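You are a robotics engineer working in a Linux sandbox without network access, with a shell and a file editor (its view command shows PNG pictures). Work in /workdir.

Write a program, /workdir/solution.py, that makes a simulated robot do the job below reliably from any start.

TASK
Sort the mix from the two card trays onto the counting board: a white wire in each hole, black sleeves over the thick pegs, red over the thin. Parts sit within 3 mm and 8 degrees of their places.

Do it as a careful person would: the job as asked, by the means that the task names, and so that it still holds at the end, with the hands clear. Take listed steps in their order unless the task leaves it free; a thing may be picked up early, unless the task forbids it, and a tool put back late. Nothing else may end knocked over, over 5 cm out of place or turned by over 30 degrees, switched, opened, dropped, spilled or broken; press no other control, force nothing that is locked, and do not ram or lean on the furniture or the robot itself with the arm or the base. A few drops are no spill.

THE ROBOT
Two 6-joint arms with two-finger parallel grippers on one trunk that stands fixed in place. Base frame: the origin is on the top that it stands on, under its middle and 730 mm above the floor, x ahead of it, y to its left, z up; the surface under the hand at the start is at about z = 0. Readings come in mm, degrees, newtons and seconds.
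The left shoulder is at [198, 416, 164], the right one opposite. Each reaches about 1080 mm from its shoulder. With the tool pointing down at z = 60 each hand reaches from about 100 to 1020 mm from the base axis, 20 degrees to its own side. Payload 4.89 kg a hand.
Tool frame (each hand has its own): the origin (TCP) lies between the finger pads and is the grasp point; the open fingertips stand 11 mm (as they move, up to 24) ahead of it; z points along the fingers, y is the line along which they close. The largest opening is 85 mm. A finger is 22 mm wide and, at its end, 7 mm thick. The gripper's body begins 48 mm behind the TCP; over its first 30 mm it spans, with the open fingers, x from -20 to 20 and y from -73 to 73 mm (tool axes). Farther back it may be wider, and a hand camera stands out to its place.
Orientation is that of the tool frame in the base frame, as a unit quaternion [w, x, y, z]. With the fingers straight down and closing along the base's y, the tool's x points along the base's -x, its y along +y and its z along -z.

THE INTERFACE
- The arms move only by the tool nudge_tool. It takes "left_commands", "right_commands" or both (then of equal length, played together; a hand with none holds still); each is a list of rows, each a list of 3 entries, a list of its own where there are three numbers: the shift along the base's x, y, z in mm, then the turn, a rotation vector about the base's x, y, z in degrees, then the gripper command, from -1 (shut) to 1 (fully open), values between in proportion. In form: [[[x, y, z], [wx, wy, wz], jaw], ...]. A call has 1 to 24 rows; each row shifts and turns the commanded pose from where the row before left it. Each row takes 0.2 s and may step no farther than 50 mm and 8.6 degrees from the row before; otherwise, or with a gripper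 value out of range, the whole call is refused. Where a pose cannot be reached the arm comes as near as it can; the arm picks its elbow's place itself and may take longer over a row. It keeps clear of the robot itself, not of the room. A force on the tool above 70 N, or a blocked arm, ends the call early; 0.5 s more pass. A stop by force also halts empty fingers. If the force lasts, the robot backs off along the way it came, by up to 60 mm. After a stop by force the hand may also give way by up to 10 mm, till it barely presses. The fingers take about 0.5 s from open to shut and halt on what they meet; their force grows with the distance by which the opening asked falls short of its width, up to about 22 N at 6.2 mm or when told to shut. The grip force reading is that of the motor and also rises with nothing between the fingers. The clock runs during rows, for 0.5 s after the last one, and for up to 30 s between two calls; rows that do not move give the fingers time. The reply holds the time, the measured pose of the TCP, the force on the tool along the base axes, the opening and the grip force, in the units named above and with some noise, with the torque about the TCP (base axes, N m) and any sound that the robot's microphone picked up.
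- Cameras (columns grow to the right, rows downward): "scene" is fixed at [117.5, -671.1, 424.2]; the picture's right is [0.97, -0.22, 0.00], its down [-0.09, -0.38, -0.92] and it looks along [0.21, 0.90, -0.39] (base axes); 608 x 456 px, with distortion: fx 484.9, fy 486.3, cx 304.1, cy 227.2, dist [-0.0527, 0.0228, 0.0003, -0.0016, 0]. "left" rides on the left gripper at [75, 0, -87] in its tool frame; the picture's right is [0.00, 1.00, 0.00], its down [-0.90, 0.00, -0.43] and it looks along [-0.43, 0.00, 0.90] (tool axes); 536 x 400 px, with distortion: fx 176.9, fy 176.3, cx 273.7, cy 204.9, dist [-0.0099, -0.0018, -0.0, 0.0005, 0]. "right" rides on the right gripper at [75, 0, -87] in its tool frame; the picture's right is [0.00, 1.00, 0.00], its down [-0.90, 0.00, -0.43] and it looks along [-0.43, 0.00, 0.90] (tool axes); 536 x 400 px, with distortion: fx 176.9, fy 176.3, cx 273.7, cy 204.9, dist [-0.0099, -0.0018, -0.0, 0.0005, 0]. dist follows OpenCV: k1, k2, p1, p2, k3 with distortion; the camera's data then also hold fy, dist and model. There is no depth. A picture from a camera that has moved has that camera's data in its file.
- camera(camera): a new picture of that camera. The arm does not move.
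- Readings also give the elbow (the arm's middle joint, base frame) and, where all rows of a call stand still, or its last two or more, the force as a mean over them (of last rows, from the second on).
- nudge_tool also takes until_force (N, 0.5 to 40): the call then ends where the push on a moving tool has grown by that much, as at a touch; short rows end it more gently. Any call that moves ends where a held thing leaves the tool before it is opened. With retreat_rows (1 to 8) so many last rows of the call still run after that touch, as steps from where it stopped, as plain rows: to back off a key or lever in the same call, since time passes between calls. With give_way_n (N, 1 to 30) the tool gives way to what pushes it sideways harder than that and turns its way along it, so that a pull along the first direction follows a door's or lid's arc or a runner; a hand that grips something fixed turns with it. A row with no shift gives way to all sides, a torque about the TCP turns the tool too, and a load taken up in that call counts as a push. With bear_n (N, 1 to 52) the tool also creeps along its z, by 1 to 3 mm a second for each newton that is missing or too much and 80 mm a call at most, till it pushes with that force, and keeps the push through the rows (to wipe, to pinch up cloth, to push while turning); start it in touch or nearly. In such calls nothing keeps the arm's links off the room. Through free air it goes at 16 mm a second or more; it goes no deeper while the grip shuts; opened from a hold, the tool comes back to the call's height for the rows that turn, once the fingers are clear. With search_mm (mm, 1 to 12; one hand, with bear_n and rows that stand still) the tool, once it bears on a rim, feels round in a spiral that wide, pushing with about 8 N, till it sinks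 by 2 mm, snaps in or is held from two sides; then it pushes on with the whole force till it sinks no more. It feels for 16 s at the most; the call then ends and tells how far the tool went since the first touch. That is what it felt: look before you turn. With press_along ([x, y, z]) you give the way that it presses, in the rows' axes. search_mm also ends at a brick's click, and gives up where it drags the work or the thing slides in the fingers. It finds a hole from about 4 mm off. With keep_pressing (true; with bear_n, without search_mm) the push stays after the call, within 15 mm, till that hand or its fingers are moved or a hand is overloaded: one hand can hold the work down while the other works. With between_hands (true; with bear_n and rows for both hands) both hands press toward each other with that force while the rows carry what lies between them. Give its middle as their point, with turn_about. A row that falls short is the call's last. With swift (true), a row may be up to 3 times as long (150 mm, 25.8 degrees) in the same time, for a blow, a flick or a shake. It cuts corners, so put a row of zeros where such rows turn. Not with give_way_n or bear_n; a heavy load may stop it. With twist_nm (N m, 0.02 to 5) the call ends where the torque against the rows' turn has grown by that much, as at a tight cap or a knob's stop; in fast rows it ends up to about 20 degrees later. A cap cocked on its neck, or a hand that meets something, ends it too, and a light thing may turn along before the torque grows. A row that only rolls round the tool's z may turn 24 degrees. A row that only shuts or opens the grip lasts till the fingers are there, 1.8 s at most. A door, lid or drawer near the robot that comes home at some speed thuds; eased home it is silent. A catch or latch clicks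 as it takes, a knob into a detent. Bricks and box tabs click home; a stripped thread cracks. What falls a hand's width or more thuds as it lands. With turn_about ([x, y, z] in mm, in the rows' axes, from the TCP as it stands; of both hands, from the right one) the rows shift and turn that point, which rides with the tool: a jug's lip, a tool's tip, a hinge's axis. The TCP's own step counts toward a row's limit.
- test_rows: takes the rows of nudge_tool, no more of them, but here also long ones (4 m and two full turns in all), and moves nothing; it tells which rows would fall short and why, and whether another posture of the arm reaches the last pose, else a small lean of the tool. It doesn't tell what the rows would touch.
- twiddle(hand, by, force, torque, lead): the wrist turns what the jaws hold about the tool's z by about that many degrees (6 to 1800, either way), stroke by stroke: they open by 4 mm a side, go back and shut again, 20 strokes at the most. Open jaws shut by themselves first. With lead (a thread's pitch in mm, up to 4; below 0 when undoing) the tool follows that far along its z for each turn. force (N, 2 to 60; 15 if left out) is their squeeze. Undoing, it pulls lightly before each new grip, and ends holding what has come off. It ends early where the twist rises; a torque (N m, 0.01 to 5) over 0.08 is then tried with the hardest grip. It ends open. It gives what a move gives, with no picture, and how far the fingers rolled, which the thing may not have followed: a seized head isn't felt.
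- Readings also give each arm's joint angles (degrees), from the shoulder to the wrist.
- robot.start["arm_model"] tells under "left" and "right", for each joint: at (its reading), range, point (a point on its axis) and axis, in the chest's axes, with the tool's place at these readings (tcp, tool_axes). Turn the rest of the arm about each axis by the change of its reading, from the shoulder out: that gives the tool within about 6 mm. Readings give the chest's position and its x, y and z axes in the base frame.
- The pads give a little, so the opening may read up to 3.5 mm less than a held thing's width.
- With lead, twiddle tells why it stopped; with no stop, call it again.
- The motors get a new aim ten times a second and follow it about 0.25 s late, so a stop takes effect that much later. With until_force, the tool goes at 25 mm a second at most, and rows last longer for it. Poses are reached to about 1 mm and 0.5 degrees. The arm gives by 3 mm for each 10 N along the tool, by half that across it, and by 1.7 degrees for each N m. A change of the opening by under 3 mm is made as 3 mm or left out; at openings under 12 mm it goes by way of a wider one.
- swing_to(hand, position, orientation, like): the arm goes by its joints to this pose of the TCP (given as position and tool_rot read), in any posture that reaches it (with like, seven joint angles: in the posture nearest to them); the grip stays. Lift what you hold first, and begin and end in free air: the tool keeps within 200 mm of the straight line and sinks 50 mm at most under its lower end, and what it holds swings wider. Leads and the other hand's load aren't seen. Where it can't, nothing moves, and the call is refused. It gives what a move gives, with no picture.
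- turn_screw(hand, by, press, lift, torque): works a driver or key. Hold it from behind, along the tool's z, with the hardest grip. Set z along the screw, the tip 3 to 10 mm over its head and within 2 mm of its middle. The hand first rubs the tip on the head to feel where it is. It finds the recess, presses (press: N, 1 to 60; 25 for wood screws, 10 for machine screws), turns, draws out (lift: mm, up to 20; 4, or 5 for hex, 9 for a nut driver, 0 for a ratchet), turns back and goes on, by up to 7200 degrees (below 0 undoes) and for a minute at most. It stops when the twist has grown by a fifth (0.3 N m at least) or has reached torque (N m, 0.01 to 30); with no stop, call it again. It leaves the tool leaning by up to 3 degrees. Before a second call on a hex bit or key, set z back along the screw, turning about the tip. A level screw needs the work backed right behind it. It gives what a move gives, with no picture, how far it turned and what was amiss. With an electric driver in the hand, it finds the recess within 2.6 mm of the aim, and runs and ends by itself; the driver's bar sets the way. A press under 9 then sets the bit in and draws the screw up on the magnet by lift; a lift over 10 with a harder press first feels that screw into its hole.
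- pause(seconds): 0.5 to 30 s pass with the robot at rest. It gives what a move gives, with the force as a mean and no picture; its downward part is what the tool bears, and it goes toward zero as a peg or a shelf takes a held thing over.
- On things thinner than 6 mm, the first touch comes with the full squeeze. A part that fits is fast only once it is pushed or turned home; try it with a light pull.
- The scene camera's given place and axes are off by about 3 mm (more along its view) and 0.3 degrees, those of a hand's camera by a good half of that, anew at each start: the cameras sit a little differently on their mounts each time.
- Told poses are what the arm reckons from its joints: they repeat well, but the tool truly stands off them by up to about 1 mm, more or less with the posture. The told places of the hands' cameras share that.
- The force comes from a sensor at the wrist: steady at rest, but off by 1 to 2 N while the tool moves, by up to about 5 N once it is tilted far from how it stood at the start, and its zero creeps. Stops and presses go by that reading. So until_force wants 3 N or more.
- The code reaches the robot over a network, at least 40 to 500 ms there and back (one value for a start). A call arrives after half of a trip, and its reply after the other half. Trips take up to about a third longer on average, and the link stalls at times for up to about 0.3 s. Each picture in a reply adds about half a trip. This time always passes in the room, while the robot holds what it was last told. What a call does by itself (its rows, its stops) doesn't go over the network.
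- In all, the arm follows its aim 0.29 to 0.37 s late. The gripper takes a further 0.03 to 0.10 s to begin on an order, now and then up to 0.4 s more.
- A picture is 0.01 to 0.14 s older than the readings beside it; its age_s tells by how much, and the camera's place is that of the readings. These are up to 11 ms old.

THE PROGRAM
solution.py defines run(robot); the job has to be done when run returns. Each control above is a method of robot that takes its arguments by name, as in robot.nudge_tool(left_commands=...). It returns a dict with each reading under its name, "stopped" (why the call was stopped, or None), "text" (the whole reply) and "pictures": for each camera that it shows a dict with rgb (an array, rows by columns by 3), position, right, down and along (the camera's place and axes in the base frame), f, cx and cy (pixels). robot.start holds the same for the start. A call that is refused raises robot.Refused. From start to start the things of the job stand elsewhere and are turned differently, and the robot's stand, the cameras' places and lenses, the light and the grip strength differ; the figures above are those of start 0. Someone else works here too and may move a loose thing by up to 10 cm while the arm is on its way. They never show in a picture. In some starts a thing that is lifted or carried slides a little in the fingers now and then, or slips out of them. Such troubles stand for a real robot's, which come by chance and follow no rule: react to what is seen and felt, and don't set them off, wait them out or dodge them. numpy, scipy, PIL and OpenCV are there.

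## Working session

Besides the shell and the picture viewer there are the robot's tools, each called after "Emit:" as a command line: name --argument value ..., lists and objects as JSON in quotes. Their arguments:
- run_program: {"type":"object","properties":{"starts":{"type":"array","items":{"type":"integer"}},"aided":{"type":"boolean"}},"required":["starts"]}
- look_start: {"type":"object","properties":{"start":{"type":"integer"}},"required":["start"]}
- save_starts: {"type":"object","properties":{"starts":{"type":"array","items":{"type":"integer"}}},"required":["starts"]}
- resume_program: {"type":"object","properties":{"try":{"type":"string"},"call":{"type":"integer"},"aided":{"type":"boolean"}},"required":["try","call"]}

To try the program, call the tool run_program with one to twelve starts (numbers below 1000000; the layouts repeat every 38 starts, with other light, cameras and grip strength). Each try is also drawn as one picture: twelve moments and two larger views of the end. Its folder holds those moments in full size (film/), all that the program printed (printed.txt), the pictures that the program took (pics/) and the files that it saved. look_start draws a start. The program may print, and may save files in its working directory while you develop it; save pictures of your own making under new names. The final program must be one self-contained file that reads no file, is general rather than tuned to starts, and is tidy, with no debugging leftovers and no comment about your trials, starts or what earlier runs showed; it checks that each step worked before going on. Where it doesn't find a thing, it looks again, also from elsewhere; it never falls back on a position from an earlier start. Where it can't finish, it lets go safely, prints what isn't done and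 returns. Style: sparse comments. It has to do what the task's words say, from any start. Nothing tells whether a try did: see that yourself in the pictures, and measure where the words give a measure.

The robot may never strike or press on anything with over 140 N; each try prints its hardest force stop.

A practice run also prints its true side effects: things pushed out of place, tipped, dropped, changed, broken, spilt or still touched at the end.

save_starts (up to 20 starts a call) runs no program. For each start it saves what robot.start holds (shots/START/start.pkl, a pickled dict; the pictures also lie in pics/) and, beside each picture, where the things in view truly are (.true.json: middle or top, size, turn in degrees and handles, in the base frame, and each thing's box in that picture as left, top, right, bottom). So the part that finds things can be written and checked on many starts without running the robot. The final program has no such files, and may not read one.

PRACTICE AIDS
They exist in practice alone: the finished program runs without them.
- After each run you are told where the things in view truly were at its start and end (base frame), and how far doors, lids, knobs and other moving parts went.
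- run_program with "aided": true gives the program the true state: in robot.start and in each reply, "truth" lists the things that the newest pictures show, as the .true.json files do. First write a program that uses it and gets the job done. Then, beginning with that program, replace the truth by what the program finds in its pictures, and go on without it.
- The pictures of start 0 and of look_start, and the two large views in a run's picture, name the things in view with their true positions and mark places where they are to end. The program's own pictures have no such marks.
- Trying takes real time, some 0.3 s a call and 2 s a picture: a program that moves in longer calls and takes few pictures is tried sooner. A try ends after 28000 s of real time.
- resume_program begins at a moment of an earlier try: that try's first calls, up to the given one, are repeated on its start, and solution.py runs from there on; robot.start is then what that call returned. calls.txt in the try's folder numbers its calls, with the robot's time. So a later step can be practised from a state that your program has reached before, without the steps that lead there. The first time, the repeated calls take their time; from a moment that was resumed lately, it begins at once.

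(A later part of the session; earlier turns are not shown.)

```bash
cd /workdir; cat src/f_job.py
```

```text
# ---------------------------------------------------------------- finding things

STATIONS = {"left": (360, 450, 540), "right": (230, 140, 50, -40, -130)}


class Lookout:
    def __init__(self, room, hands):
        self.room, self.hands = room, hands

    def survey(self, x, height):
        """Find the board, the trays and what stands round them."""
        room, views, pairs = self.room, [], []
        for hand in self.hands:
            hand.asked = 85.0
            hand.shift(max(0.0, 400 - hand.pose.p[2]) * Z, step=45)
        for hand in self.hands:
            snaps = []
            for y in STATIONS[hand.side]:
                hand.travel(Pose(np.array([x, y, height], float), hand.home.R))
                snaps.append(hand.snap())
            if not hand.adjust_camera(snaps):
                raise Setback("the fingertips weren't found in the pictures")
            own = [hand.develop(*snap) for snap in snaps]
            views += own
            pairs += zip(own, own[1:])
        guess = match_tints(views, board_tints, np.arange(-100, 100, 4), 1)[0]
        board, share = fit_board(views, guess, [6, 6, 0.01, 0.01, 0.01, 3], (4, 2.5, 1.5))
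        if share < 0.3:
            raise Setback("the board wasn't found")
        room.board = board
        room.trays = [fit_tray(views, t)[0] for t in match_tints(views, tray_tints, np.arange(-90, 90, 4), 2)]
        room.card = find_card(np.vstack([tall_points(*pair) for pair in pairs]), azimuth_of(board.R[:, 0]))
        room.map_clutter(views)
        for hand in self.hands:
            hand.grip(WIRE.opening)

    def look_down(self, point, height=260):
        """A picture of this point from straight above, or None if no hand gets there."""
        near = nearer_hand(self.hands, point)
        for hand in (near, near.other):
            for z, azimuth in product((height, height + 50), (0, 40, -40, 80, -80, 130, -130)):
                pose = Pose(point * [1, 1, 0] + z * Z + 55 * heading(azimuth), leaning(azimuth, 0))
                if in_range(inverse(hand.side, pose)):
                    hand.other.go_home()
                    if self.room.gap_along(hand, [pose], 20)[0] > TRAVEL_GAP:
                        with suppress(Setback):
                            hand.travel(pose)
                            return hand.look()
        return None

    def scan(self, point, height=260):
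        """Look at the bench round a point and note the trays and loose parts there."""
        room = self.room
        view = self.look_down(point, height)
        if view is None:
            return None
        self.follow_trays(view, point)
        reach = 0.65 * height
        found = [part for kind in KINDS for part in self.parts_in(view, kind, point[:2] - reach, point[:2] + reach)]
        room.loose = found + [
            old for old in room.loose
            if (np.any(abs(old.centre - point)[:2] > reach - 10) or not view.sees(old.centre[None])[0])
            and all(np.linalg.norm(old.centre - new.centre) > 12 for new in found)]
        return view

    def follow_trays(self, view, point):
        guesses = match_tints([view], tray_tints, np.arange(-90, 90, 4), 2)
        for i, known in enumerate(self.room.trays):
            if np.linalg.norm((known.p - point)[:2]) < 180:
                tray, share = fit_tray([view], known)
                for guess in guesses:
                    if np.linalg.norm(guess.p - known.p) < 160:
                        rival, rival_share = fit_tray([view], guess)
                        if rival_share > share + 0.1:
                            tray, share = rival, rival_share
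                if share > 0.4:
                    self.room.trays[i] = tray

    def parts_in(self, view, kind, low, high):
        room, eye, fits, parts = self.room, view.pose.p, [], []
        usual = (RAIL_TOP if kind is WIRE else TRAY_FLOOR) + kind.radius
        spots = spot_parts(view, kind, low, high, usual)
        if kind is not WIRE:
            upright = replace(kind, length=2 * kind.radius + 4)
            spots += [(centre, -Z) for centre, _ in spot_parts(view, upright, low, high, usual)]
        for centre, axis in spots:
            r, g, b = view.look(centre[None])[0][0]
            if kind is BLACK and b < 0.75 * r or kind is RED and g > 0.62 * r:
                continue
            part = Part(kind, centre, axis)
            for blur in (1.2, 1.2, 0.8):
                height = room.settle(kind, part.centre, part.axis).centre[2]
                centre = eye + (part.centre - eye) * (height - eye[2]) / (part.centre[2] - eye[2])
                part, contrast, explained = fit_loose(view, room.settle(kind, centre, part.axis), [blur])
            if explained > (0.55 if kind is WIRE else 0.66) and contrast > 0.3:
                fits.append((explained - 0.05 * part.standing, part))
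        for _, part in sorted(fits, key=lambda fit: -fit[0]):
            if all(np.linalg.norm(part.centre - p.centre) > kind.radius + 8 for p in parts):
                parts.append(part)
        seats = np.array([room.seated(slot).centre for slot in room.slots if slot.kind is kind])
        return [part for part in parts if np.linalg.norm(seats - part.centre, axis=1).min() > 3.5
                and not room.hides(np.linspace(part.centre, eye, 60))]

    def inspect(self):
        """Look at the board from several sides and note which places are filled."""
        room, seen = self.room, set()
        for x, y in ((-10, -60), (-10, 60), (-40, 0)):
            view = self.scan(room.board([x, y, 0]), 190)
            if view:
                board = refit_board(view, room.board)[0]
                seen |= {slot for slot in room.slots if is_seated(view, board, slot)}
        for slot in room.slots:
            slot.filled = slot in seen

    def search(self):
        """Scan one place after another: the trays, the board, then the bench round them."""
        room = self.room
        known = [tray.p for tray in room.trays] + [room.board.p]
        for height, offset in ((230, 0), (180, 75)):
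            grid = level_grid(MAP_LOW + offset, MAP_HIGH, 0, 150).reshape(-1, 3)
            away = np.linalg.norm(grid[:, None] - known, axis=2).min(1)
            for point in [*known, *grid[np.argsort(away)][np.sort(away) < 260]]:
                self.scan(point, height)
                yield True


# ---------------------------------------------------------------- choosing grasps

HOVER, FLOOR_GAP, ABOVE_MOUTH = 32.0, 0.7, 14.0
PLACING_LEANS, CARRYING_LEANS = (34, 39, 28, 22), (0, 12, -12, 25, -25)


@dataclass
class Grasp:
    hand: Hand
    part: Part
    sign: int       # which end of the part is to go down
    lean: float     # of the fingers, from square to the part
    twist: float
    hold: float     # of the pads' corner from the other end

    @property
    def axis(self):
        return self.sign * self.part.axis

    @property
    def azimuth(self):
        return azimuth_of(self.axis) * (not self.part.standing) + self.twist

    @property
    def pitch(self):
        return self.lean + np.degrees(np.arcsin(self.axis[2]))

    def load(self, pose):
        """The part in tool axes once the fingers have shut on it at this pose."""
        centre, axis = pose.local(self.part.centre), self.axis @ pose.R
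        aligned = unit(axis * [1, 0, 1])
        centre += (self.part.kind.length / 2 - self.hold) * (aligned - axis)
        return Part(self.part.kind, centre * [1, 0, 1], aligned)


class Planner:
    def __init__(self, room, hands):
        self.room, self.hands = room, hands

    def grasp_pose(self, grasp):
        part, kind, R = grasp.part, grasp.part.kind, leaning(grasp.azimuth, grasp.pitch)
        corner = (part.centre + (grasp.hold - kind.length / 2) * grasp.axis
                  + (kind.radius + 2.6) * unit(np.cross(R[:, 1], grasp.axis)))
        pose = Pose(corner - R @ PAD_CORNERS[0], R)
        return pose.moved(max(0.0, FLOOR_GAP - self.floor_gap(grasp, pose)) * Z)

    def floor_gap(self, grasp, pose):
        return pose(PAD_CORNERS)[:, 2].min() - self.room.ground(grasp.part.centre)

    def viewpoint(self, grasp):
        """The pose from which the part shows ahead of the fingers."""
        back = 0.53 * max(0.0, PLACING_LEANS[0] - grasp.pitch) * heading(grasp.azimuth)
        return self.grasp_pose(grasp).moved(HOVER * Z + back)

    def grasp_gap(self, grasp):
        pose = self.grasp_pose(grasp)
        poses = [pose.moved(z * Z) for z in (max(0.0, 4 - self.floor_gap(grasp, pose)), 9, 18, HOVER)]
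        return self.room.gap_along(grasp.hand, poses + [self.viewpoint(grasp)], grasp.part.kind.opening, grasp.part)

    def grasps(self, part, leans):
        """Ways to take a part, the best first."""
        kind, rated = part.kind, []
        if part.standing:
            ways, holds = [(1, [twist]) for twist in range(0, 360, 15)], [kind.holds[0] - 4]
        else:
            ways, holds = [(sign, (0, 8, -8, 15, -15)) for sign in (1, -1)], kind.holds
        for hand, lean, (sign, twists) in product(self.hands, leans, ways):
            if leans is CARRYING_LEANS:
                holds = [kind.length / 2 - 11 + np.clip(lean, -9, 11)]
            for twist, (rank, hold) in product(twists, enumerate(holds)):
                grasp = Grasp(hand, part, sign, lean, twist, hold)
                gap, strain = self.grasp_gap(grasp)
                if gap > 0:
                    awkward = 0.2 * (abs(lean - leans[0]) + abs(twist) * (not part.standing)) + 0.4 * rank
                    far = hand is not nearer_hand(self.hands, part.centre)
                    rated.append((awkward + 2 * max(0, 3.5 - gap) + strain + 8 * far, grasp))
                if gap > 3.5:
                    break
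        return [grasp for _, grasp in sorted(rated, key=lambda pair: pair[0])]

    def place_pose(self, board, slot, load, azimuth, height):
        """The tool pose that holds the load upright with its lower end this high over the slot."""
        lean = np.degrees(np.arctan2(load.axis[2], -load.axis[0]))
        R = leaning(azimuth_of(board.R[:, 0]) + azimuth + 180, lean - 90)
        return Pose(board(slot.at(height)) - R @ load.tip, R)

    def hover_pose(self, slot, load, azimuth):
        return self.place_pose(self.room.board, slot, load, azimuth, slot.kind.mouth + ABOVE_MOUTH + 15)

    def release_height(self, slot, load):
        """How low the load's end can go before it or the fingertips are nearly down."""
        overhang = ((PAD_CORNERS - load.tip) @ load.axis).max()
        return max(slot.kind.mouth - slot.kind.depth, (STRIP_TOP if slot.kind is WIRE else BOARD_TOP) + 3 + overhang)

    def retreat(self, pose):
        back = -unit(pose.R[:, 2] * [1, 1, 0])
        return [pose.moved(a * back + b * Z) for a, b in ((6, 4), (18, 12), (33, 21), (48, 30))]

    def placing_gap(self, hand, slot, load, azimuth):
        heights = np.linspace(slot.kind.mouth + ABOVE_MOUTH + 15, self.release_height(slot, load), 3)
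        poses = [self.place_pose(self.room.board, slot, load, azimuth, height) for height in heights]
        return self.room.gap_along(hand, poses + self.retreat(poses[-1]), slot.kind.opening, slot)

    def placing(self, hand, load, start):
        """A slot for the load and the direction from which the hand can come to it, or None."""
        room, kind = self.room, load.kind
        slots = room.vacant(kind)[::-1 if hand.side == "left" else 1]
        share = max(1, sum(p.kind is kind and nearer_hand(self.hands, p.centre) is hand for p in room.loose)
                    + (hand.load is not None))
        # Each hand fills its share of a row from the middle outward, so that it needn't reach over parts.
        for slot in sorted(slots[:share][::-1] + slots[share:], key=lambda slot: slot.misses // 2):
            rated = []
            for azimuth in range(-130, 131, 5):
                gap, strain = self.placing_gap(hand, slot, load, azimuth)
                if gap > WORK_GAP:
                    rated.append((abs(azimuth) / 60 + max(0, 5 - gap) + strain, azimuth))
            for _, azimuth in sorted(rated)[:8:4]:
                if room.route(hand, start, self.hover_pose(slot, load, azimuth), kind.opening, load):
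                    return slot, azimuth
        return None

    def can_get_to(self, grasp):
        return self.room.route(grasp.hand, grasp.hand.pose, self.viewpoint(grasp), grasp.part.kind.opening)

    def direct_grasps(self, part):
        """Grasps with which the part can go straight to its place."""
        if part.centre[2] - self.room.ground(part.centre) < 3:
            return
        for grasp in self.grasps(part, PLACING_LEANS)[:8]:
            pose = self.grasp_pose(grasp)
            if self.placing(grasp.hand, grasp.load(pose), pose.moved((HOVER + 8) * Z)) and self.can_get_to(grasp):
                yield grasp

    def transfer(self, part):
        """A grasp, and the same for a place in a tray from where the part can go straight to the board; or None."""
        room, kind = self.room, part.kind
        grasps = [] if part.standing else list(islice(filter(self.can_get_to, self.grasps(part, CARRYING_LEANS)), 4))
        columns, yaws = ((0,), (0, 180, 25, -25, 155, -155)) if kind is WIRE else ((-62, 62), range(0, 360, 45))
        spots = [room.settle(kind, tray([x, y, 0]), tray.R @ heading(yaw))
                 for tray, x, y, yaw in product(room.trays, columns, (0, -60, 60), yaws)]
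        for spot in sorted(spots, key=lambda spot: np.linalg.norm(spot.centre - part.centre)):
            if not room.misses(spot) and all(np.linalg.norm(spot.centre - p.centre) > 45 for p in room.loose):
                for grasp in grasps:
                    laid = replace(grasp, part=spot)
                    if self.grasp_gap(laid)[0] > 0:
                        if next(self.direct_grasps(spot), None):
                            return grasp, laid
                        break
        return None

    def choose(self, kind):
        """The next grasp and, if the part has to be laid elsewhere first, where."""
        busy = max(self.hands, key=lambda hand: np.linalg.norm(hand.pose.p - hand.home.p))
        misses = self.room.misses
        parts = [part for part in self.room.loose if part.kind is kind and misses(part) < 6]
        parts.sort(key=lambda part: (misses(part), nearer_hand(self.hands, part.centre) is not busy))
        for part in parts:
            nearer_hand(self.hands, part.centre).other.go_home()
            transfer = misses(part) in (2, 4) and self.transfer(part)
            grasps = [] if transfer else list(islice(self.direct_grasps(part), 1 + misses(part)))
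            if transfer or grasps:
                return transfer or (grasps[-1], None)
        for hand in self.hands:
            hand.go_home()
        return next(filter(None, map(self.transfer, parts)), None)


# ---------------------------------------------------------------- the job

HOPS = [r * heading(a) for r, step in ((2, 60), (4, 45)) for a in range(0, 360, step)]
PATIENCE = 60


class Job:
    def __init__(self, robot):
        self.room = Room()
        reading = dict(robot.start)
        self.hands = [Hand(robot, reading, self.room, side) for side in SIDES]
        self.hands[0].other, self.hands[1].other = self.hands[::-1]
        self.lookout, self.planner = Lookout(self.room, self.hands), Planner(self.room, self.hands)
        self.setbacks = 0

    def pick(self, grasp):
        planner, hand, part, kind = self.planner, grasp.hand, grasp.part, grasp.part.kind
        hand.other.go_home()
        hand.asked = kind.opening
        hand.travel(planner.viewpoint(grasp))
        seen, _, explained = fit_loose(hand.look(), part)
        shift = seen.centre - part.centre
        if explained < 0.5 or np.linalg.norm(shift) > 8:
            raise Setback(f"the {kind.name} isn't where it was")
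        # This low view is good across the part; along it, the one from above was better.
        part.centre, part.axis = seen.centre - (shift @ part.axis) * part.axis, seen.axis
        pose = planner.grasp_pose(grasp)
        way = line(hand.pose, pose.moved((HOVER - 6) * Z), 15)
        if planner.grasp_gap(grasp)[0] < -1 or not hand.reaches(way + line(way[-1], pose, 8)):
            raise Setback(f"no room to take the {kind.name}")
        hand.play(way)
        if hand.play(line(hand.pose, pose.moved(3 * Z), 4), guard=4):
            raise Setback("the fingers met something")
        error = 0.0
        if planner.floor_gap(grasp, pose) < 1:
            touched = hand.play(line(hand.pose, pose.moved(-4 * Z), 0.6), guard=3)
            error = planner.floor_gap(grasp, hand.pose)
            if not touched or abs(error) > 2.5:
                raise Setback("the floor isn't where it should be")
            hand.shift(FLOOR_GAP * Z * (kind is not WIRE))
        elif hand.play(line(hand.pose, pose, 1), guard=4):
            raise Setback("the fingers met something")
        if not hand.take(kind):
            raise Setback(f"the fingers missed the {kind.name}")
        hand.load, hand.origin = grasp.load(hand.pose.moved(-error * Z)), hand.pose
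        self.room.loose.remove(part)
        hand.play([hand.pose.moved(z * Z) for z in (2, 6, 14, 24, HOVER + 8)])

    def lay(self, hand, pose):
        hand.travel(pose.moved((HOVER + 8) * Z), rest=1)
        if not hand.play(line(hand.pose, pose.moved(8 * Z), 4), guard=3):
            hand.play(line(hand.pose, pose, 1), guard=3)
        hand.let_go()
        hand.shift(HOVER * Z, step=8)

    def check_load(self, hand, view):
        kind = hand.load.kind
        load = hand.holds(kind) and hand.load if kind is WIRE else gauge(view, hand.pose, hand.load)
        if not load:
            raise Setback(f"the {kind.name} isn't in the fingers as it was")
        hand.load = load

    def insert(self, hand, mouth, goal):
        """Lower the load into a hole or over a peg, following their chamfers. Tells whether it met nothing."""
        tip, aim, hops = hand.load.tip, mouth, iter(HOPS)

        def depth():
            return mouth[2] - hand.pose(tip)[2]

        for attempt in range(14 if hand.load.kind is WIRE else 3):
            hand.trim(tip, aim)
            hand.play([], rest=3)
            unloaded = hand.force
            if not (hand.shift((depth() - 5) * Z, 0.6, guard=6) or hand.shift((depth() - goal) * Z, 1.2, guard=6)):
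                return attempt == 0
            for _ in range(round(goal) + 5):
                hand.shift(-Z, rest=3)
                push = hand.force - unloaded
                if push[2] > 3.5 or depth() > goal - 0.5:
                    break
            if depth() > 0.6 * goal:
                return False
            if np.linalg.norm(push[:2]) > 0.7:
                aim = hand.pose(tip) + 0.8 * unit(push * [1, 1, 0])
            else:
                aim = mouth + next(hops)
            hand.shift((max(depth(), 0) + 3.5) * Z)
        raise Setback(f"the {hand.load.kind.name} didn't go in")

    def approach(self, hand):
        """Bring the load over a vacant place. Returns that, the hand's direction and the board as seen from there."""
        room, planner, kind = self.room, self.planner, hand.load.kind
        for _ in range(3):
            placing = planner.placing(hand, hand.load, hand.pose)
            if placing is None:
                break
            slot, azimuth = placing
            hover = planner.hover_pose(slot, hand.load, azimuth)
            hand.travel(hover, rest=0)
            hand.play(line(hand.pose, hover.moved(-15 * Z), 5), rest=2)
            view = hand.look()
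            self.check_load(hand, view)
            board, share = refit_board(view, room.board)
            if share < 0.4:
                slot.misses += 1
                raise Setback("the board isn't where it was")
            if planner.placing_gap(hand, slot, hand.load, azimuth)[0] > -1:
                return slot, azimuth, board
            hand.shift(15 * Z)
        raise Setback(f"no way to a place for the {kind.name}")

    def place(self, hand):
        planner, kind = self.planner, hand.load.kind
        slot, azimuth, board = self.approach(hand)
        slot.misses += 1
        goal = kind.mouth - planner.release_height(slot, hand.load)
        if goal < 6:
            raise Setback(f"the {kind.name} sits badly in the fingers")
        if hand.play(line(hand.pose, planner.place_pose(board, slot, hand.load, azimuth, kind.mouth + 4), 5), 1, guard=5):
            raise Setback(f"the {kind.name} met something")
        mouth = board(slot.at(kind.mouth))
        smooth = False
        with suppress(Slip):
            smooth = self.insert(hand, mouth, goal)
        if kind is BLACK or not smooth:
            self.check_load(hand, hand.look())
        miss = hand.pose(hand.load.tip) - mouth
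        if miss[2] > -3 or kind is not WIRE and np.linalg.norm(miss[:2]) > 0.4 * kind.radius + 1.5:
            raise Setback(f"the {kind.name} isn't in its place")
        hand.let_go()
        slot.filled = True
        hand.play(planner.retreat(hand.pose), rest=2)
        view = hand.look()
        if not is_seated(view, refit_board(view, board)[0], slot):
            raise Setback(f"the {kind.name} doesn't show in its place")

    def recover(self, hand, part):
        """Lay down what the hand still holds, get clear and look at how things stand."""
        where = hand.pose.p
        for _ in range(5):
            with suppress(Setback):
                if hand.load:
                    hand.grip(max(0, hand.load.kind.squeeze - 4))
                    if not hand.holds(hand.load.kind):
                        hand.load, where = None, hand.pose.p
                if hand.pose.p[2] < self.room.ground(hand.pose.p) + 50:
                    hand.shift(30 * Z, step=6)
                if hand.load:
                    self.lay(hand, hand.origin)
                break
        else:
            raise Setback(f"the {hand.side} hand is stuck")
        self.room.missed.append(replace(part))
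        if part not in self.room.loose:
            self.room.loose.append(part)
        if np.linalg.norm((where - self.room.board.p)[:2]) < 180:
            self.lookout.inspect()
        elif np.linalg.norm(where - part.centre) > 100:
            self.lookout.scan(where)
        self.lookout.scan(part.centre)

    def move(self, grasp, laid):
        hand = grasp.hand
        try:
            self.pick(grasp)
            if laid:
                self.lay(hand, self.planner.grasp_pose(laid))
                self.room.loose.append(laid.part)
                self.lookout.scan(laid.part.centre)
            else:
                self.place(hand)
        except Setback as setback:
            print(f"Trying again: {setback}.")
            self.setbacks += 1
            self.recover(hand, grasp.part)

    def fill(self, kind):
        lookouts = self.lookout.search()
        while self.room.vacant(kind) and self.setbacks < PATIENCE:
            plan = self.planner.choose(kind)
            if plan:
                self.move(*plan)
                lookouts = self.lookout.search()
            elif not next(lookouts, False):
                return

    def work(self):
        for x, height in ((345, 400), (325, 430), (365, 380)):
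            try:
                self.lookout.survey(x, height)
                break
            except Setback as setback:
                print(f"Looking again: {setback}.")
        else:
            raise Setback("the work wasn't found")
        for tray in list(self.room.trays):
            self.lookout.scan(tray.p)
        for _ in range(3):
            for kind in KINDS:
                self.fill(kind)
            self.lookout.inspect()
            if not any(map(self.room.vacant, KINDS)):
                return

    def finish(self):
        for hand in self.hands:
            with suppress(Setback):
                if hand.load:
                    hand.shift(-(hand.pose.p[2] - 10) * Z, step=4, guard=4)
                    hand.let_go()
                    hand.shift(60 * Z)
            with suppress(Setback):
                hand.go_home()
        missing = [f"{len(slots)} x {kind.name}" for kind in KINDS if (slots := self.room.vacant(kind))]
        print(f"Not done: {', '.join(missing)} not in place." if missing else "All parts are in place.")


def run(robot):
    job = Job(robot)
    try:
        job.work()
    except Setback as setback:
        print(f"Giving up: {setback}.")
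    job.finish()
```

```bash
cd /workdir; cat src/c_vision.py; ls runs/026_start453 runs/026_start453/pics | head -40
```

```text
# ---------------------------------------------------------------- vision

# Outlines of the gripper in a hand camera's picture (right half, as slopes from the optical axis).
SHUT_OUTLINE = np.array([(0, 0.35), (0, 0.06), (0.12, 0.06), (0.26, 0.26), (1.35, 0.92), (1.35, 1.3)])
OPEN_OUTLINE = np.array([(0.3, 0.6), (0.3, 0.1), (0.54, 0.1), (0.7, 0.35), (1.6, 0.9), (1.6, 1.3)])


class View:
    """A picture, white-balanced, with the pose of the camera that took it."""

    def __init__(self, picture, pose, opening, balance=1.0):
        self.rgb = (picture["rgb"] * balance).astype(np.float32)
        self.pose = pose
        self.focal = np.array([picture["f"], picture.get("fy", picture["f"])])
        self.middle = np.array([picture["cx"], picture["cy"]]) - 0.5
        self.distortion = picture.get("dist", np.zeros(5))
        half = OPEN_OUTLINE if opening > 70 else SHUT_OUTLINE + [max(opening - 3, 0) / 270, 0]
        outline = np.r_[half, half[::-1] * [-1, 1]] * self.focal + self.middle
        self.free = cv2.fillPoly(np.ones(self.rgb.shape[:2], np.float32), [outline.astype(np.int32)], 0)

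    def hide(self, spheres):
        """Leave out the pixels that these spheres cover."""
        rows, columns = self.free.shape
        slopes = (level_grid((2, 2), (columns, rows), 0, 4)[..., :2] - self.middle) / self.focal
        rays = unit(np.dstack([slopes, np.ones(slopes.shape[:2])]))
        centres = self.pose.local(spheres[:, :3])
        tangent = np.sqrt(np.maximum((centres**2).sum(1) - (spheres[:, 3] + 10) ** 2, 1))
        covered = (rays @ centres.T > tangent).any(2).T
        self.free[cv2.resize(np.uint8(covered), (columns, rows), interpolation=cv2.INTER_NEAREST) > 0] = 0

    def project(self, points):
        c = self.pose.local(points)
        depth = np.maximum(c[..., 2], 1e-3)
        x, y = np.clip(c[..., 0] / depth, -2.2, 2.2), np.clip(c[..., 1] / depth, -2.2, 2.2)
        k1, k2, p1, p2, k3 = self.distortion
        r2 = x * x + y * y
        gain = 1 + r2 * (k1 + r2 * (k2 + r2 * k3))
        bent = [x * gain + 2 * p1 * x * y + p2 * (r2 + 2 * x * x), y * gain + 2 * p2 * x * y + p1 * (r2 + 2 * y * y)]
        return np.stack(bent, -1) * self.focal + self.middle

    def sees(self, points):
        return sample(self.free, self.project(points)) > 0.99

    def look(self, points):
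        """Colours at these points, and which of them are in the picture and clear of the gripper."""
        pixels = self.project(points)
        return sample(self.rgb, pixels), sample(self.free, pixels) > 0.99


def sample(image, pixels):
    grid = np.asarray(pixels, np.float32).reshape(-1, pixels.shape[-2] if pixels.ndim > 1 else 1, 2)
    values = cv2.remap(image, grid, None, cv2.INTER_LINEAR)
    return values.reshape(pixels.shape[:-1] + image.shape[2:])


def level_grid(low, high, height, step):
    x, y = np.meshgrid(np.arange(low[0], high[0], step), np.arange(low[1], high[1], step), indexing="ij")
    return np.stack([x, y, np.full(x.shape, float(height))], -1)


def white_balance(views):
    """Gains that make the bench top grey."""
    grid = level_grid((100, -300), (550, 700), 0, 10)
    colours = np.concatenate([rgb[seen] for rgb, seen in (view.look(grid) for view in views)])
    colours = colours[(colours[:, 2] > np.median(colours[:, 2])) & (colours.max(1) < 252)]
    tint = np.median(colours / colours.mean(1, keepdims=True), axis=0)
    return 1 / tint


def edge_points(edges, spacing):
    """Points along edges (start, end, way to the bright side), with those directions."""
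    rows = []
    for start, end, bright in np.array(edges, float):
        length = np.linalg.norm(end - start)
        margin = min(2.5, 0.25 * length) / length
        for share in np.linspace(margin, 1 - margin, max(3, int(length / spacing))):
            rows.append((start + share * (end - start), (end - start) / length, bright))
    return np.array(rows).transpose(1, 0, 2)


def brightness(rgb):
    return rgb[..., 1:].mean(-1)


def paleness(rgb):
    return 200 * rgb[..., 2] / (rgb[..., 0] + 5)


def find_edges(view, shade, points, along, bright, reach):
    """The strongest step to bright across each edge point: pixel, normal and whether one was found."""
    pixels = view.project(points)
    tangent = unit(view.project(points + 0.1 * along) - pixels + 1e-9)
    normal = tangent[:, ::-1] * [1, -1]
    normal *= np.sign(((view.project(points + 0.1 * bright) - pixels) * normal).sum(1, keepdims=True))
    steps = np.arange(-reach - 0.75, reach + 0.8, 0.25)
    grey = shade(view.rgb)
    probes = (pixels[:, None, None] + steps[:, None, None] * normal[:, None, None]
              + np.array([[-1], [0], [1]]) * tangent[:, None, None])
    profile = ndimage.map_coordinates(grey, [probes[..., 1], probes[..., 0]], mode="nearest").mean(2)
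    slope = profile[:, 6:] - profile[:, :-6]
    best = slope.argmax(1)
    found = (best > 0) & (best < slope.shape[1] - 1) & (slope.max(1) > 0.07 * profile.max(1) + 2)
    best = best.clip(1, slope.shape[1] - 2)
    before, peak, after = (slope[np.arange(len(best)), best + k] for k in (-1, 0, 1))
    offset = steps[best + 3] + 0.125 * (before - after) / np.minimum(before - 2 * peak + after, -1e-6)
    return pixels + offset[:, None] * normal, normal, found


def fit_edges(sightings, pose, spread, reaches, shade=brightness, masked=True):
    """Move a rigid thing until its edges (in its own axes, per view) meet those in the pictures.

    Returns the new pose and the share of edge points that agree with it."""
    change = np.zeros(6)
    for reach in reaches:
        now = pose.nudged(change)
        matches, tried = [], 0
        for view, (points, along, bright) in sightings:
            pixels, normal, found = find_edges(view, shade, now(points), along @ now.R.T, bright @ now.R.T, reach)
            seen = view.sees(now(points)) | (not masked)
            tried += seen.sum()
            matches.append((view, points[found & seen], pixels[found & seen], normal[found & seen]))

        def misses(change):
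            moved = pose.nudged(change)
            return np.concatenate([((v.project(moved(p)) - px) * n).sum(1) for v, p, px, n in matches])

        def cost(change):
            miss = misses(change) / (0.15 * reach)
            return np.r_[np.sign(miss) * np.sqrt(np.log1p(miss**2)), change / spread]

        change = least_squares(cost, change, x_scale=spread, max_nfev=15).x
    return pose.nudged(change), (np.abs(misses(change)) < 0.6).sum() / max(tried, 30)


def calibrate(views, opening):
    """The camera's pose in tool axes, from where the open fingertips show (views in tool axes)."""
    near, far, edges = 8.9, -10.5, []
    for s in (-1, 1):
        y = s * opening / 2
        edges += [((near, y + s, 0), (near, y + 6 * s, 0), Z), ((near, y, 0), (far, y, 0), Z),
                  ((far, y, 0), (far, y, -14), -s * Y)]
    sightings = [(view, edge_points(edges, 1.5)) for view in views]
    tips, spread, fits = 11.0 * Z, np.array([2, 2, 3, 0.02, 0.02, 0.02]), []
    for guess in product((0, 3, -3), (0, 3, -3), (0, 5, -5)):
        fits.append(fit_edges(sightings, Pose(tips + guess, np.eye(3)), spread, (5, 2.5, 1.5, 1.5), masked=False))
        if fits[-1][1] > 0.9:
            break
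    seen, share = max(fits, key=lambda fit: fit[1])
    return views[0].pose.moved(tips - seen.p), share


def box_outline(eye, low, high, sides):
    """Top edges of a box that stand against a brighter ground, as seen from eye."""
    edges = []
    for axis, sign in sides:
        start, end = np.array([low[0], low[1], high[2]], float), np.array(high, float)
        start[axis] = end[axis] = (high if sign > 0 else low)[axis]
        if sign * (eye[axis] - start[axis]) > 0:
            start[2] = end[2] = low[2]
        edges.append((start, end, sign * np.eye(3)[axis]))
    return edges


def tray_edges(eye):
    sides = [(0, -1), (0, 1), (1, -1), (1, 1)]
    return edge_points(box_outline(eye, [*-TRAY_HALF, 0], [*TRAY_HALF, TRAY_RIM], sides), 6)


def board_edges(eye):
    (x, y), top = BOARD_HALF, BOARD_TOP
    outline = box_outline(eye, [-x, -y, 0], [STRIP_FRONT - 25, y, top], [(0, -1), (1, -1), (1, 1)])
    outline += box_outline(eye, [STRIP_FRONT, -y, 0], [x, y, STRIP_TOP], [(0, 1), (1, -1), (1, 1)])
    edges = [edge for edge in outline if edge[0][2] > 0]
    edges += box_outline(eye, [STRIP_FRONT, -y, top], [x, y, STRIP_TOP], [(0, -1)])
    panels = [[(a, -50, top), (b, -50, top), (b, 50, top), (a, 50, top)] for a, b in LABELS]
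    if STRIP_FRONT - eye[0] > 0.25 * eye[2]:
        panels.append([(STRIP_FRONT, s, z) for s, z in ((-50, 17), (-50, 31), (50, 31), (50, 17))])
    for corners in np.array(panels, float):
        for a, b in zip(corners, np.roll(corners, 1, 0)):
            edges.append((a, b, unit(corners.mean(0) - (a + b) / 2)))
    return edge_points(edges, 4)


def fit_board(views, pose, spread, reaches):
    return fit_edges([(v, board_edges(pose.local(v.pose.p))) for v in views], pose, np.array(spread), reaches)


def refit_board(view, pose):
    return fit_board([view], pose, [2, 2, 2, 0.3, 0.3, 0.3], (4, 2, 1.5))


def fit_tray(views, pose):
    sightings = [(v, tray_edges(pose.local(v.pose.p))) for v in views]
    return fit_edges(sightings, pose, np.array([6, 6, 0.01, 0.01, 0.01, 3]), (4, 2.5, 2), paleness)


def board_tints(x, y):
    tints = np.zeros(x.shape + (2,), np.float32)
    on = (abs(x) < BOARD_HALF[0]) & (abs(y) < BOARD_HALF[1])
    tints[on] = 0.27, 0.12
    tints[on & (x > STRIP_FRONT)] = 0.30, 0.22
    for a, b in LABELS:
        tints[(x > a) & (x < b) & (abs(y) < 50)] = 0.1, 0.05
    return tints, (abs(x) < BOARD_HALF[0] + 16) & (abs(y) < BOARD_HALF[1] + 16)


def tray_tints(x, y):
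    on = (abs(x) < TRAY_HALF[0]) & (abs(y) < TRAY_HALF[1])
    return on[..., None] * np.float32([0.18, 0.06]), (abs(x) < TRAY_HALF[0] + 16) & (abs(y) < TRAY_HALF[1] + 16)


def match_tints(views, template, yaws, count):
    """The best places on the bench for a flat pattern of brown tints."""
    step, half = 5.0, 38
    grid = level_grid((-120, -520), (860, 960), BOARD_TOP, step)
    total, weight = 0, 0
    for view in views:
        rgb, seen = view.look(grid)
        tints = (rgb[..., :1] - rgb[..., [2, 1]]) / (rgb.sum(2, keepdims=True) + 10)
        total, weight = total + tints.clip(0, 0.35) * seen[..., None], weight + seen[..., None]
    tints = np.float32(total / np.maximum(weight, 1))
    around = level_grid([-half * step] * 2, [half * step + 1] * 2, 0, step)
    scores = []
    for yaw in yaws:
        local = flat(0, 0, yaw).local(around)
        pattern, mask = template(local[..., 0], local[..., 1])
        mask = np.float32(mask)[..., None].repeat(2, 2)
        scores.append(-cv2.matchTemplate(tints, pattern, cv2.TM_SQDIFF, mask=mask) / (pattern**2).sum())
    scores, places = np.array(scores), grid[half:-half, half:-half]
    poses = []
    for _ in range(count):
        k, i, j = np.unravel_index(scores.argmax(), scores.shape)
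        poses.append(flat(*places[i, j, :2], yaws[k]))
        scores[:, np.linalg.norm(places - places[i, j], axis=2) < 150] = -np.inf
    return poses


def spot_parts(view, kind, low, high, height):
    """Lying parts of one kind in a rectangle of the bench: (centre, axis), the clearest first."""
    pad = 40
    grid = level_grid(np.subtract(low, pad), np.add(high, pad), height, 1.0)
    rgb, seen = view.look(grid)
    if not seen.any():
        return []
    score = cv2.GaussianBlur(rgb @ np.float32(kind.tint) / np.median(rgb[seen][:, 0]), (0, 0), 0.4 + kind.radius / 4)
    score[~seen] = np.nan
    rows, columns = score.shape
    half, flank = kind.length / 2, 1.25 * kind.radius + 3.5
    best = np.zeros((rows - 2 * pad, columns - 2 * pad))
    azimuths = np.zeros_like(best)
    for azimuth in np.arange(0, 180, 4 if kind is WIRE else 12):
        axes = turn(azimuth * Z)[:2, :2]

        def at(along, across):
            i, j = (axes @ [along, across]).round().astype(int) + pad
            return score[i:i + best.shape[0], j:j + best.shape[1]]

        stations = np.linspace(-1, 1, 5) * (half - 4)
        inside = np.sort([at(s, 0) for s in stations], axis=0)
        around = [sum(at(s, side * flank) for s in stations[::2]) / 3 for side in (-1, 1)]
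        around += [at(side * (half + flank - 1), 0) for side in (-1, 1)]
        contrast = np.nan_to_num(inside[:2].mean(0) - np.max(around, axis=0) + 0 * inside[-1])
        azimuths[contrast > best] = azimuth
        best = np.maximum(best, contrast)
    found = []
    while best.max() > 0.12 and len(found) < 20:
        i, j = np.unravel_index(best.argmax(), best.shape)
        found.append((grid[i + pad, j + pad], heading(azimuths[i, j])))
        cv2.circle(best, (int(j), int(i)), 14, 0, -1)
    return found


def outline_distance(view, kind, centre, axis, pixels):
    """Signed distance of pixels from the outline of a part (negative inside)."""
    across = unit(np.cross(axis, centre - view.pose.p))
    angles = np.linspace(0, 2 * np.pi, 20, endpoint=False)[:, None]
    ring = kind.radius * (np.cos(angles) * across + np.sin(angles) * np.cross(axis, across))
    rims = view.project(np.r_[ring + axis * kind.length / 2, ring - axis * kind.length / 2] + centre)
    hull = rims[cv2.convexHull(np.float32(rims), returnPoints=False)[:, 0]]
    normals = unit((np.roll(hull, -1, 0) - hull)[:, ::-1] * [1, -1] + 1e-12)
    return (pixels @ normals.T - (hull * normals).sum(1)).max(1)


def fit_part(view, kind, place, spread, blurs=(2.0, 0.8)):
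    """Fit the outline of a part, whose centre and axis are place(change), to the picture.

    Returns the change, the contrast to the ground and the share of variation that the outline explains."""
    change = np.zeros(len(spread))
    for blur in blurs:
        centre, axis = place(change)
        ends = view.project(centre + np.outer([-0.5, 0.5], axis * kind.length))
        margin = 3 + 2.5 * blur
        size = margin + 2 + 1.5 * kind.radius * view.focal[0] / np.linalg.norm(centre - view.pose.p)
        low, high = np.maximum(ends.min(0) - size, 0), np.minimum(ends.max(0) + size, view.free.shape[::-1])
        pixels = level_grid(low.astype(int), high.astype(int), 0, 1)[..., :2].reshape(-1, 2)
        pixels = pixels[outline_distance(view, kind, centre, axis, pixels) < margin]
        column, row = pixels.astype(int).T
        usable = view.free[row, column] > 0
        if usable.sum() < max(20, 0.6 * len(usable)):
            return change, 0.0, 0.0
        pixels, column, row = pixels[usable], column[usable], row[usable]
        image = cv2.GaussianBlur(view.rgb @ np.float32(kind.tint), (0, 0), max(blur - 0.6, 0.1))
        score = image[row, column] / np.percentile(view.rgb[row, column, 0], 75)
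        score -= score.mean()

        def explain(change):
            cover = ndtr(-outline_distance(view, kind, *place(change), pixels) / blur)
            cover -= cover.mean()
            contrast = max(cover @ score, 0) / (cover @ cover + 1e-9)
            return contrast, score - contrast * cover

        def cost(change):
            return np.r_[explain(change)[1] / score.std(), change / spread]

        change = least_squares(cost, change, x_scale=spread, max_nfev=15).x
    contrast, rest = explain(change)
    return change, contrast, 1 - rest.var() / score.var()


def fit_loose(view, part, blurs=(2.0, 0.8)):
    def place(change):
        return part.centre + [change[0], change[1], 0], turn(change[2] * Z) @ part.axis

    change, contrast, explained = fit_part(view, part.kind, place, np.array([4.0, 4.0, 15.0]), blurs)
    return Part(part.kind, *place(change)), contrast, explained


def gauge(view, tool, load):
    """A held sleeve, in tool axes, as the picture shows it from its bore and its lower end; None if they don't show."""
    eye, kind, step = tool.local(view.pose.p) * [1, 0, 1], load.kind, 0.05
    pinch = load.centre + (kind.holds[0] - 2 - kind.length / 2) * load.axis

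    def moved(change):
        rotation = turn(change[2] * Y)
        shift = change[0] * load.axis + change[1] * np.cross(Y, load.axis)
        return Part(kind, pinch + rotation @ (load.centre - pinch) + shift, rotation @ load.axis)

    def sights(part):
        rim = kind.radius * np.cross(Y, part.axis)
        rays = np.array([2 * part.centre - part.tip, part.tip + rim, part.tip - rim]) - eye
        angles = np.degrees(np.arctan2(-rays[:, 0], rays[:, 2]))
        return np.array([angles[0], angles[1:].max()])

    def around(centre, offset):
        return np.interp(centre + offset, angles, profile)

    angles = np.arange(15, 58, step)
    rays = turn(-angles[:, None] * Y)[:, :, 2]
    points = eye + 120 * rays[:, None] + np.linspace(-0.3, 0.3, 5)[:, None] * kind.radius * Y
    profile = ndimage.gaussian_filter1d(sample(view.rgb, view.project(tool(points)))[..., 1].mean(1), 0.2 / step)
    offsets, wall = np.arange(-4, 4, step), 0.38 * kind.radius
    bores, ends = sights(load)[:, None] + offsets
    darkness = np.log((np.minimum(around(bores, -wall), around(bores, wall)) + 10) / (around(bores, 0) + 10))
    bore = (darkness - 0.02 * offsets**2).argmax()
    rise = (around(ends, 0.5) - around(ends, -0.5)) / around(ends, 1).max() * (ends > bores[bore] + 1.8 * wall)
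    end = (rise - 0.02 * offsets**2).argmax()
    gauge.debug = darkness[bore], rise[end], offsets[bore], offsets[end]
    if darkness[bore] < 0.2 or rise[end] < 0.1:
        return None
    seen, spread = np.array([bores[bore], ends[end]]), np.array([2.0, 0.8, 4.0])
    return moved(least_squares(lambda c: np.r_[(sights(moved(c)) - seen) / 0.15, c / spread], np.zeros(3)).x)


def wire_shows(view, board, slot):
    """Whether a thin line rises out of this hole; only the stretch that shows clear of the hole counts."""
    mouth = board(slot.at(STRIP_TOP))
    sight = mouth - view.pose.p
    across, steepness = unit(np.cross(Z, sight)), -sight[2] / np.linalg.norm(sight[:2])
    offsets, slants = np.meshgrid(np.arange(-2, 2.1, 0.5), np.arange(-0.12, 0.13, 0.02))
    heights = np.linspace(4.5, 10.5, 5)[:, None, None] * np.clip(steepness, 1, 3.2)
    line = mouth + heights[..., None] * Z + (offsets + heights * slants)[..., None] * across
    wire, left, right = (np.log(view.look(line + side * 3.5 * across)[0] + 10) for side in (0, -1, 1))
    ridge = ((wire - left) * (wire - right)).sum(-1)
    if steepness > 1.5:
        ridge *= wire[..., 2] > left[..., 2]
    wire_shows.debug = np.sqrt(np.median(ridge, axis=0).max().clip(0))
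    return wire_shows.debug > (0.45 if steepness > 1.5 else 0.15)


def is_seated(view, board, slot):
    if slot.kind is WIRE:
        return wire_shows(view, board, slot)
    seated = Part(slot.kind, board(slot.at(BOARD_TOP + slot.kind.length / 2)), -Z)
    seen, contrast, explained = fit_loose(view, seated)
    is_seated.debug = contrast, explained, np.linalg.norm(seen.centre - seated.centre)
    return (explained > 0.55 and contrast > (0.3 if slot.kind is BLACK else 0.15)
            and np.linalg.norm(seen.centre - seated.centre) < 3.5)


def tall_points(first, second):
    """Edge points of whatever stands high on the bench, by stereo between two views."""
    eye = first.pose.p
    ground = level_grid(eye[:2] - [200, 600], eye[:2] + [900, 600], 0, 4.0)
    heights = eye[2] * (1 - 1 / np.linspace(1, eye[2] / (eye[2] - CARD_HEIGHT), 50))

    def texture(view):
        grey = np.log(view.rgb.mean(2) + 15)
        return np.dstack([cv2.GaussianBlur(grey, (0, 0), 0.9) - cv2.GaussianBlur(grey, (0, 0), 3), view.free])

    def mean(image):
        return cv2.blur(image, (7, 7))

    own, free = np.moveaxis(sample(texture(first), first.project(ground)), -1, 0)
    keep = (mean(own * own) > 0.03**2) & (mean(free) > 0.99)
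    image, scores = texture(second), []
    for height in heights:
        other, free = np.moveaxis(sample(image, second.project(eye + (ground - eye) * (1 - height / eye[2]))), -1, 0)
        scores.append((2 * mean(own * other) / (mean(own * own + other * other) + 1e-6) * (mean(free) > 0.99))[keep])
    scores = np.array(scores)
    best, top = scores.argmax(0), scores.max(0)
    rival = np.where(abs(np.arange(len(heights))[:, None] - best) > 3, scores, -1).max(0)
    sure = (top > 0.85) & (rival < top - 0.15) & (heights[best] > 45)
    return eye + (ground[keep][sure] - eye) * (1 - heights[best[sure], None] / eye[2])


def find_card(points, facing):
    """The middle of the leaning card's foot and its half width (wider where its ends are in doubt)."""
    def depths(yaw):
        return points @ (heading(yaw) - np.tan(np.radians(CARD_LEAN)) * Z)

    yaws, bins = facing + np.arange(-45, 46), np.arange(0, 1000, 3)
    votes = np.array([np.convolve(np.histogram(depths(yaw), bins)[0], [1, 1, 1], "same") for yaw in yaws])
    k, i = np.unravel_index(votes.argmax(), votes.shape)
    if votes.max() < 300:
        return None
    foot = flat(*(bins[i] + 1.5) * heading(yaws[k])[:2], yaws[k])
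    sideways = foot.local(points[abs(depths(yaws[k]) - bins[i] - 1.5) < 5])[:, 1]
    middles = np.arange(-900, 900, 5)
    held = (abs(sideways - middles[:, None]) < CARD_WIDTH / 2).sum(1)
    middles = middles[held >= 0.995 * held.max()]
    return Pose(foot(middles.mean() * Y), foot.R), (CARD_WIDTH + np.ptp(middles)) / 2


def never_bare(views, grid):
    """Where on the bench the views show something, but none of them the bare top."""
    shown = bare = np.zeros(grid.shape[:2], bool)
    for view in views:
        rgb, seen = view.look(grid)
        light = rgb.mean(2)
        grey = np.ptp(rgb, axis=2) < 0.18 * light
        shown, bare = shown | seen, bare | (seen & grey & (light > 0.4 * np.median(light[seen & grey])))
    return shown & ~bare
runs/026_start453:
calls.txt
film
film.png
log.pkl
notes.txt
pics
printed.txt
solution.py
views.pkl

runs/026_start453/pics:
000_left.json
000_left.png
000_right.json
000_right.png
000_scene.json
000_scene.png
004_left.json
004_left.png
007_left.json
007_left.png
009_left.json
009_left.png
012_right.json
012_right.png
014_right.json
014_right.png
017_right.json
017_right.png
019_right.json
019_right.png
022_right.json
022_right.png
029_right.json
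029_right.png
033_left.json
033_left.png
039_right.json
039_right.png
```

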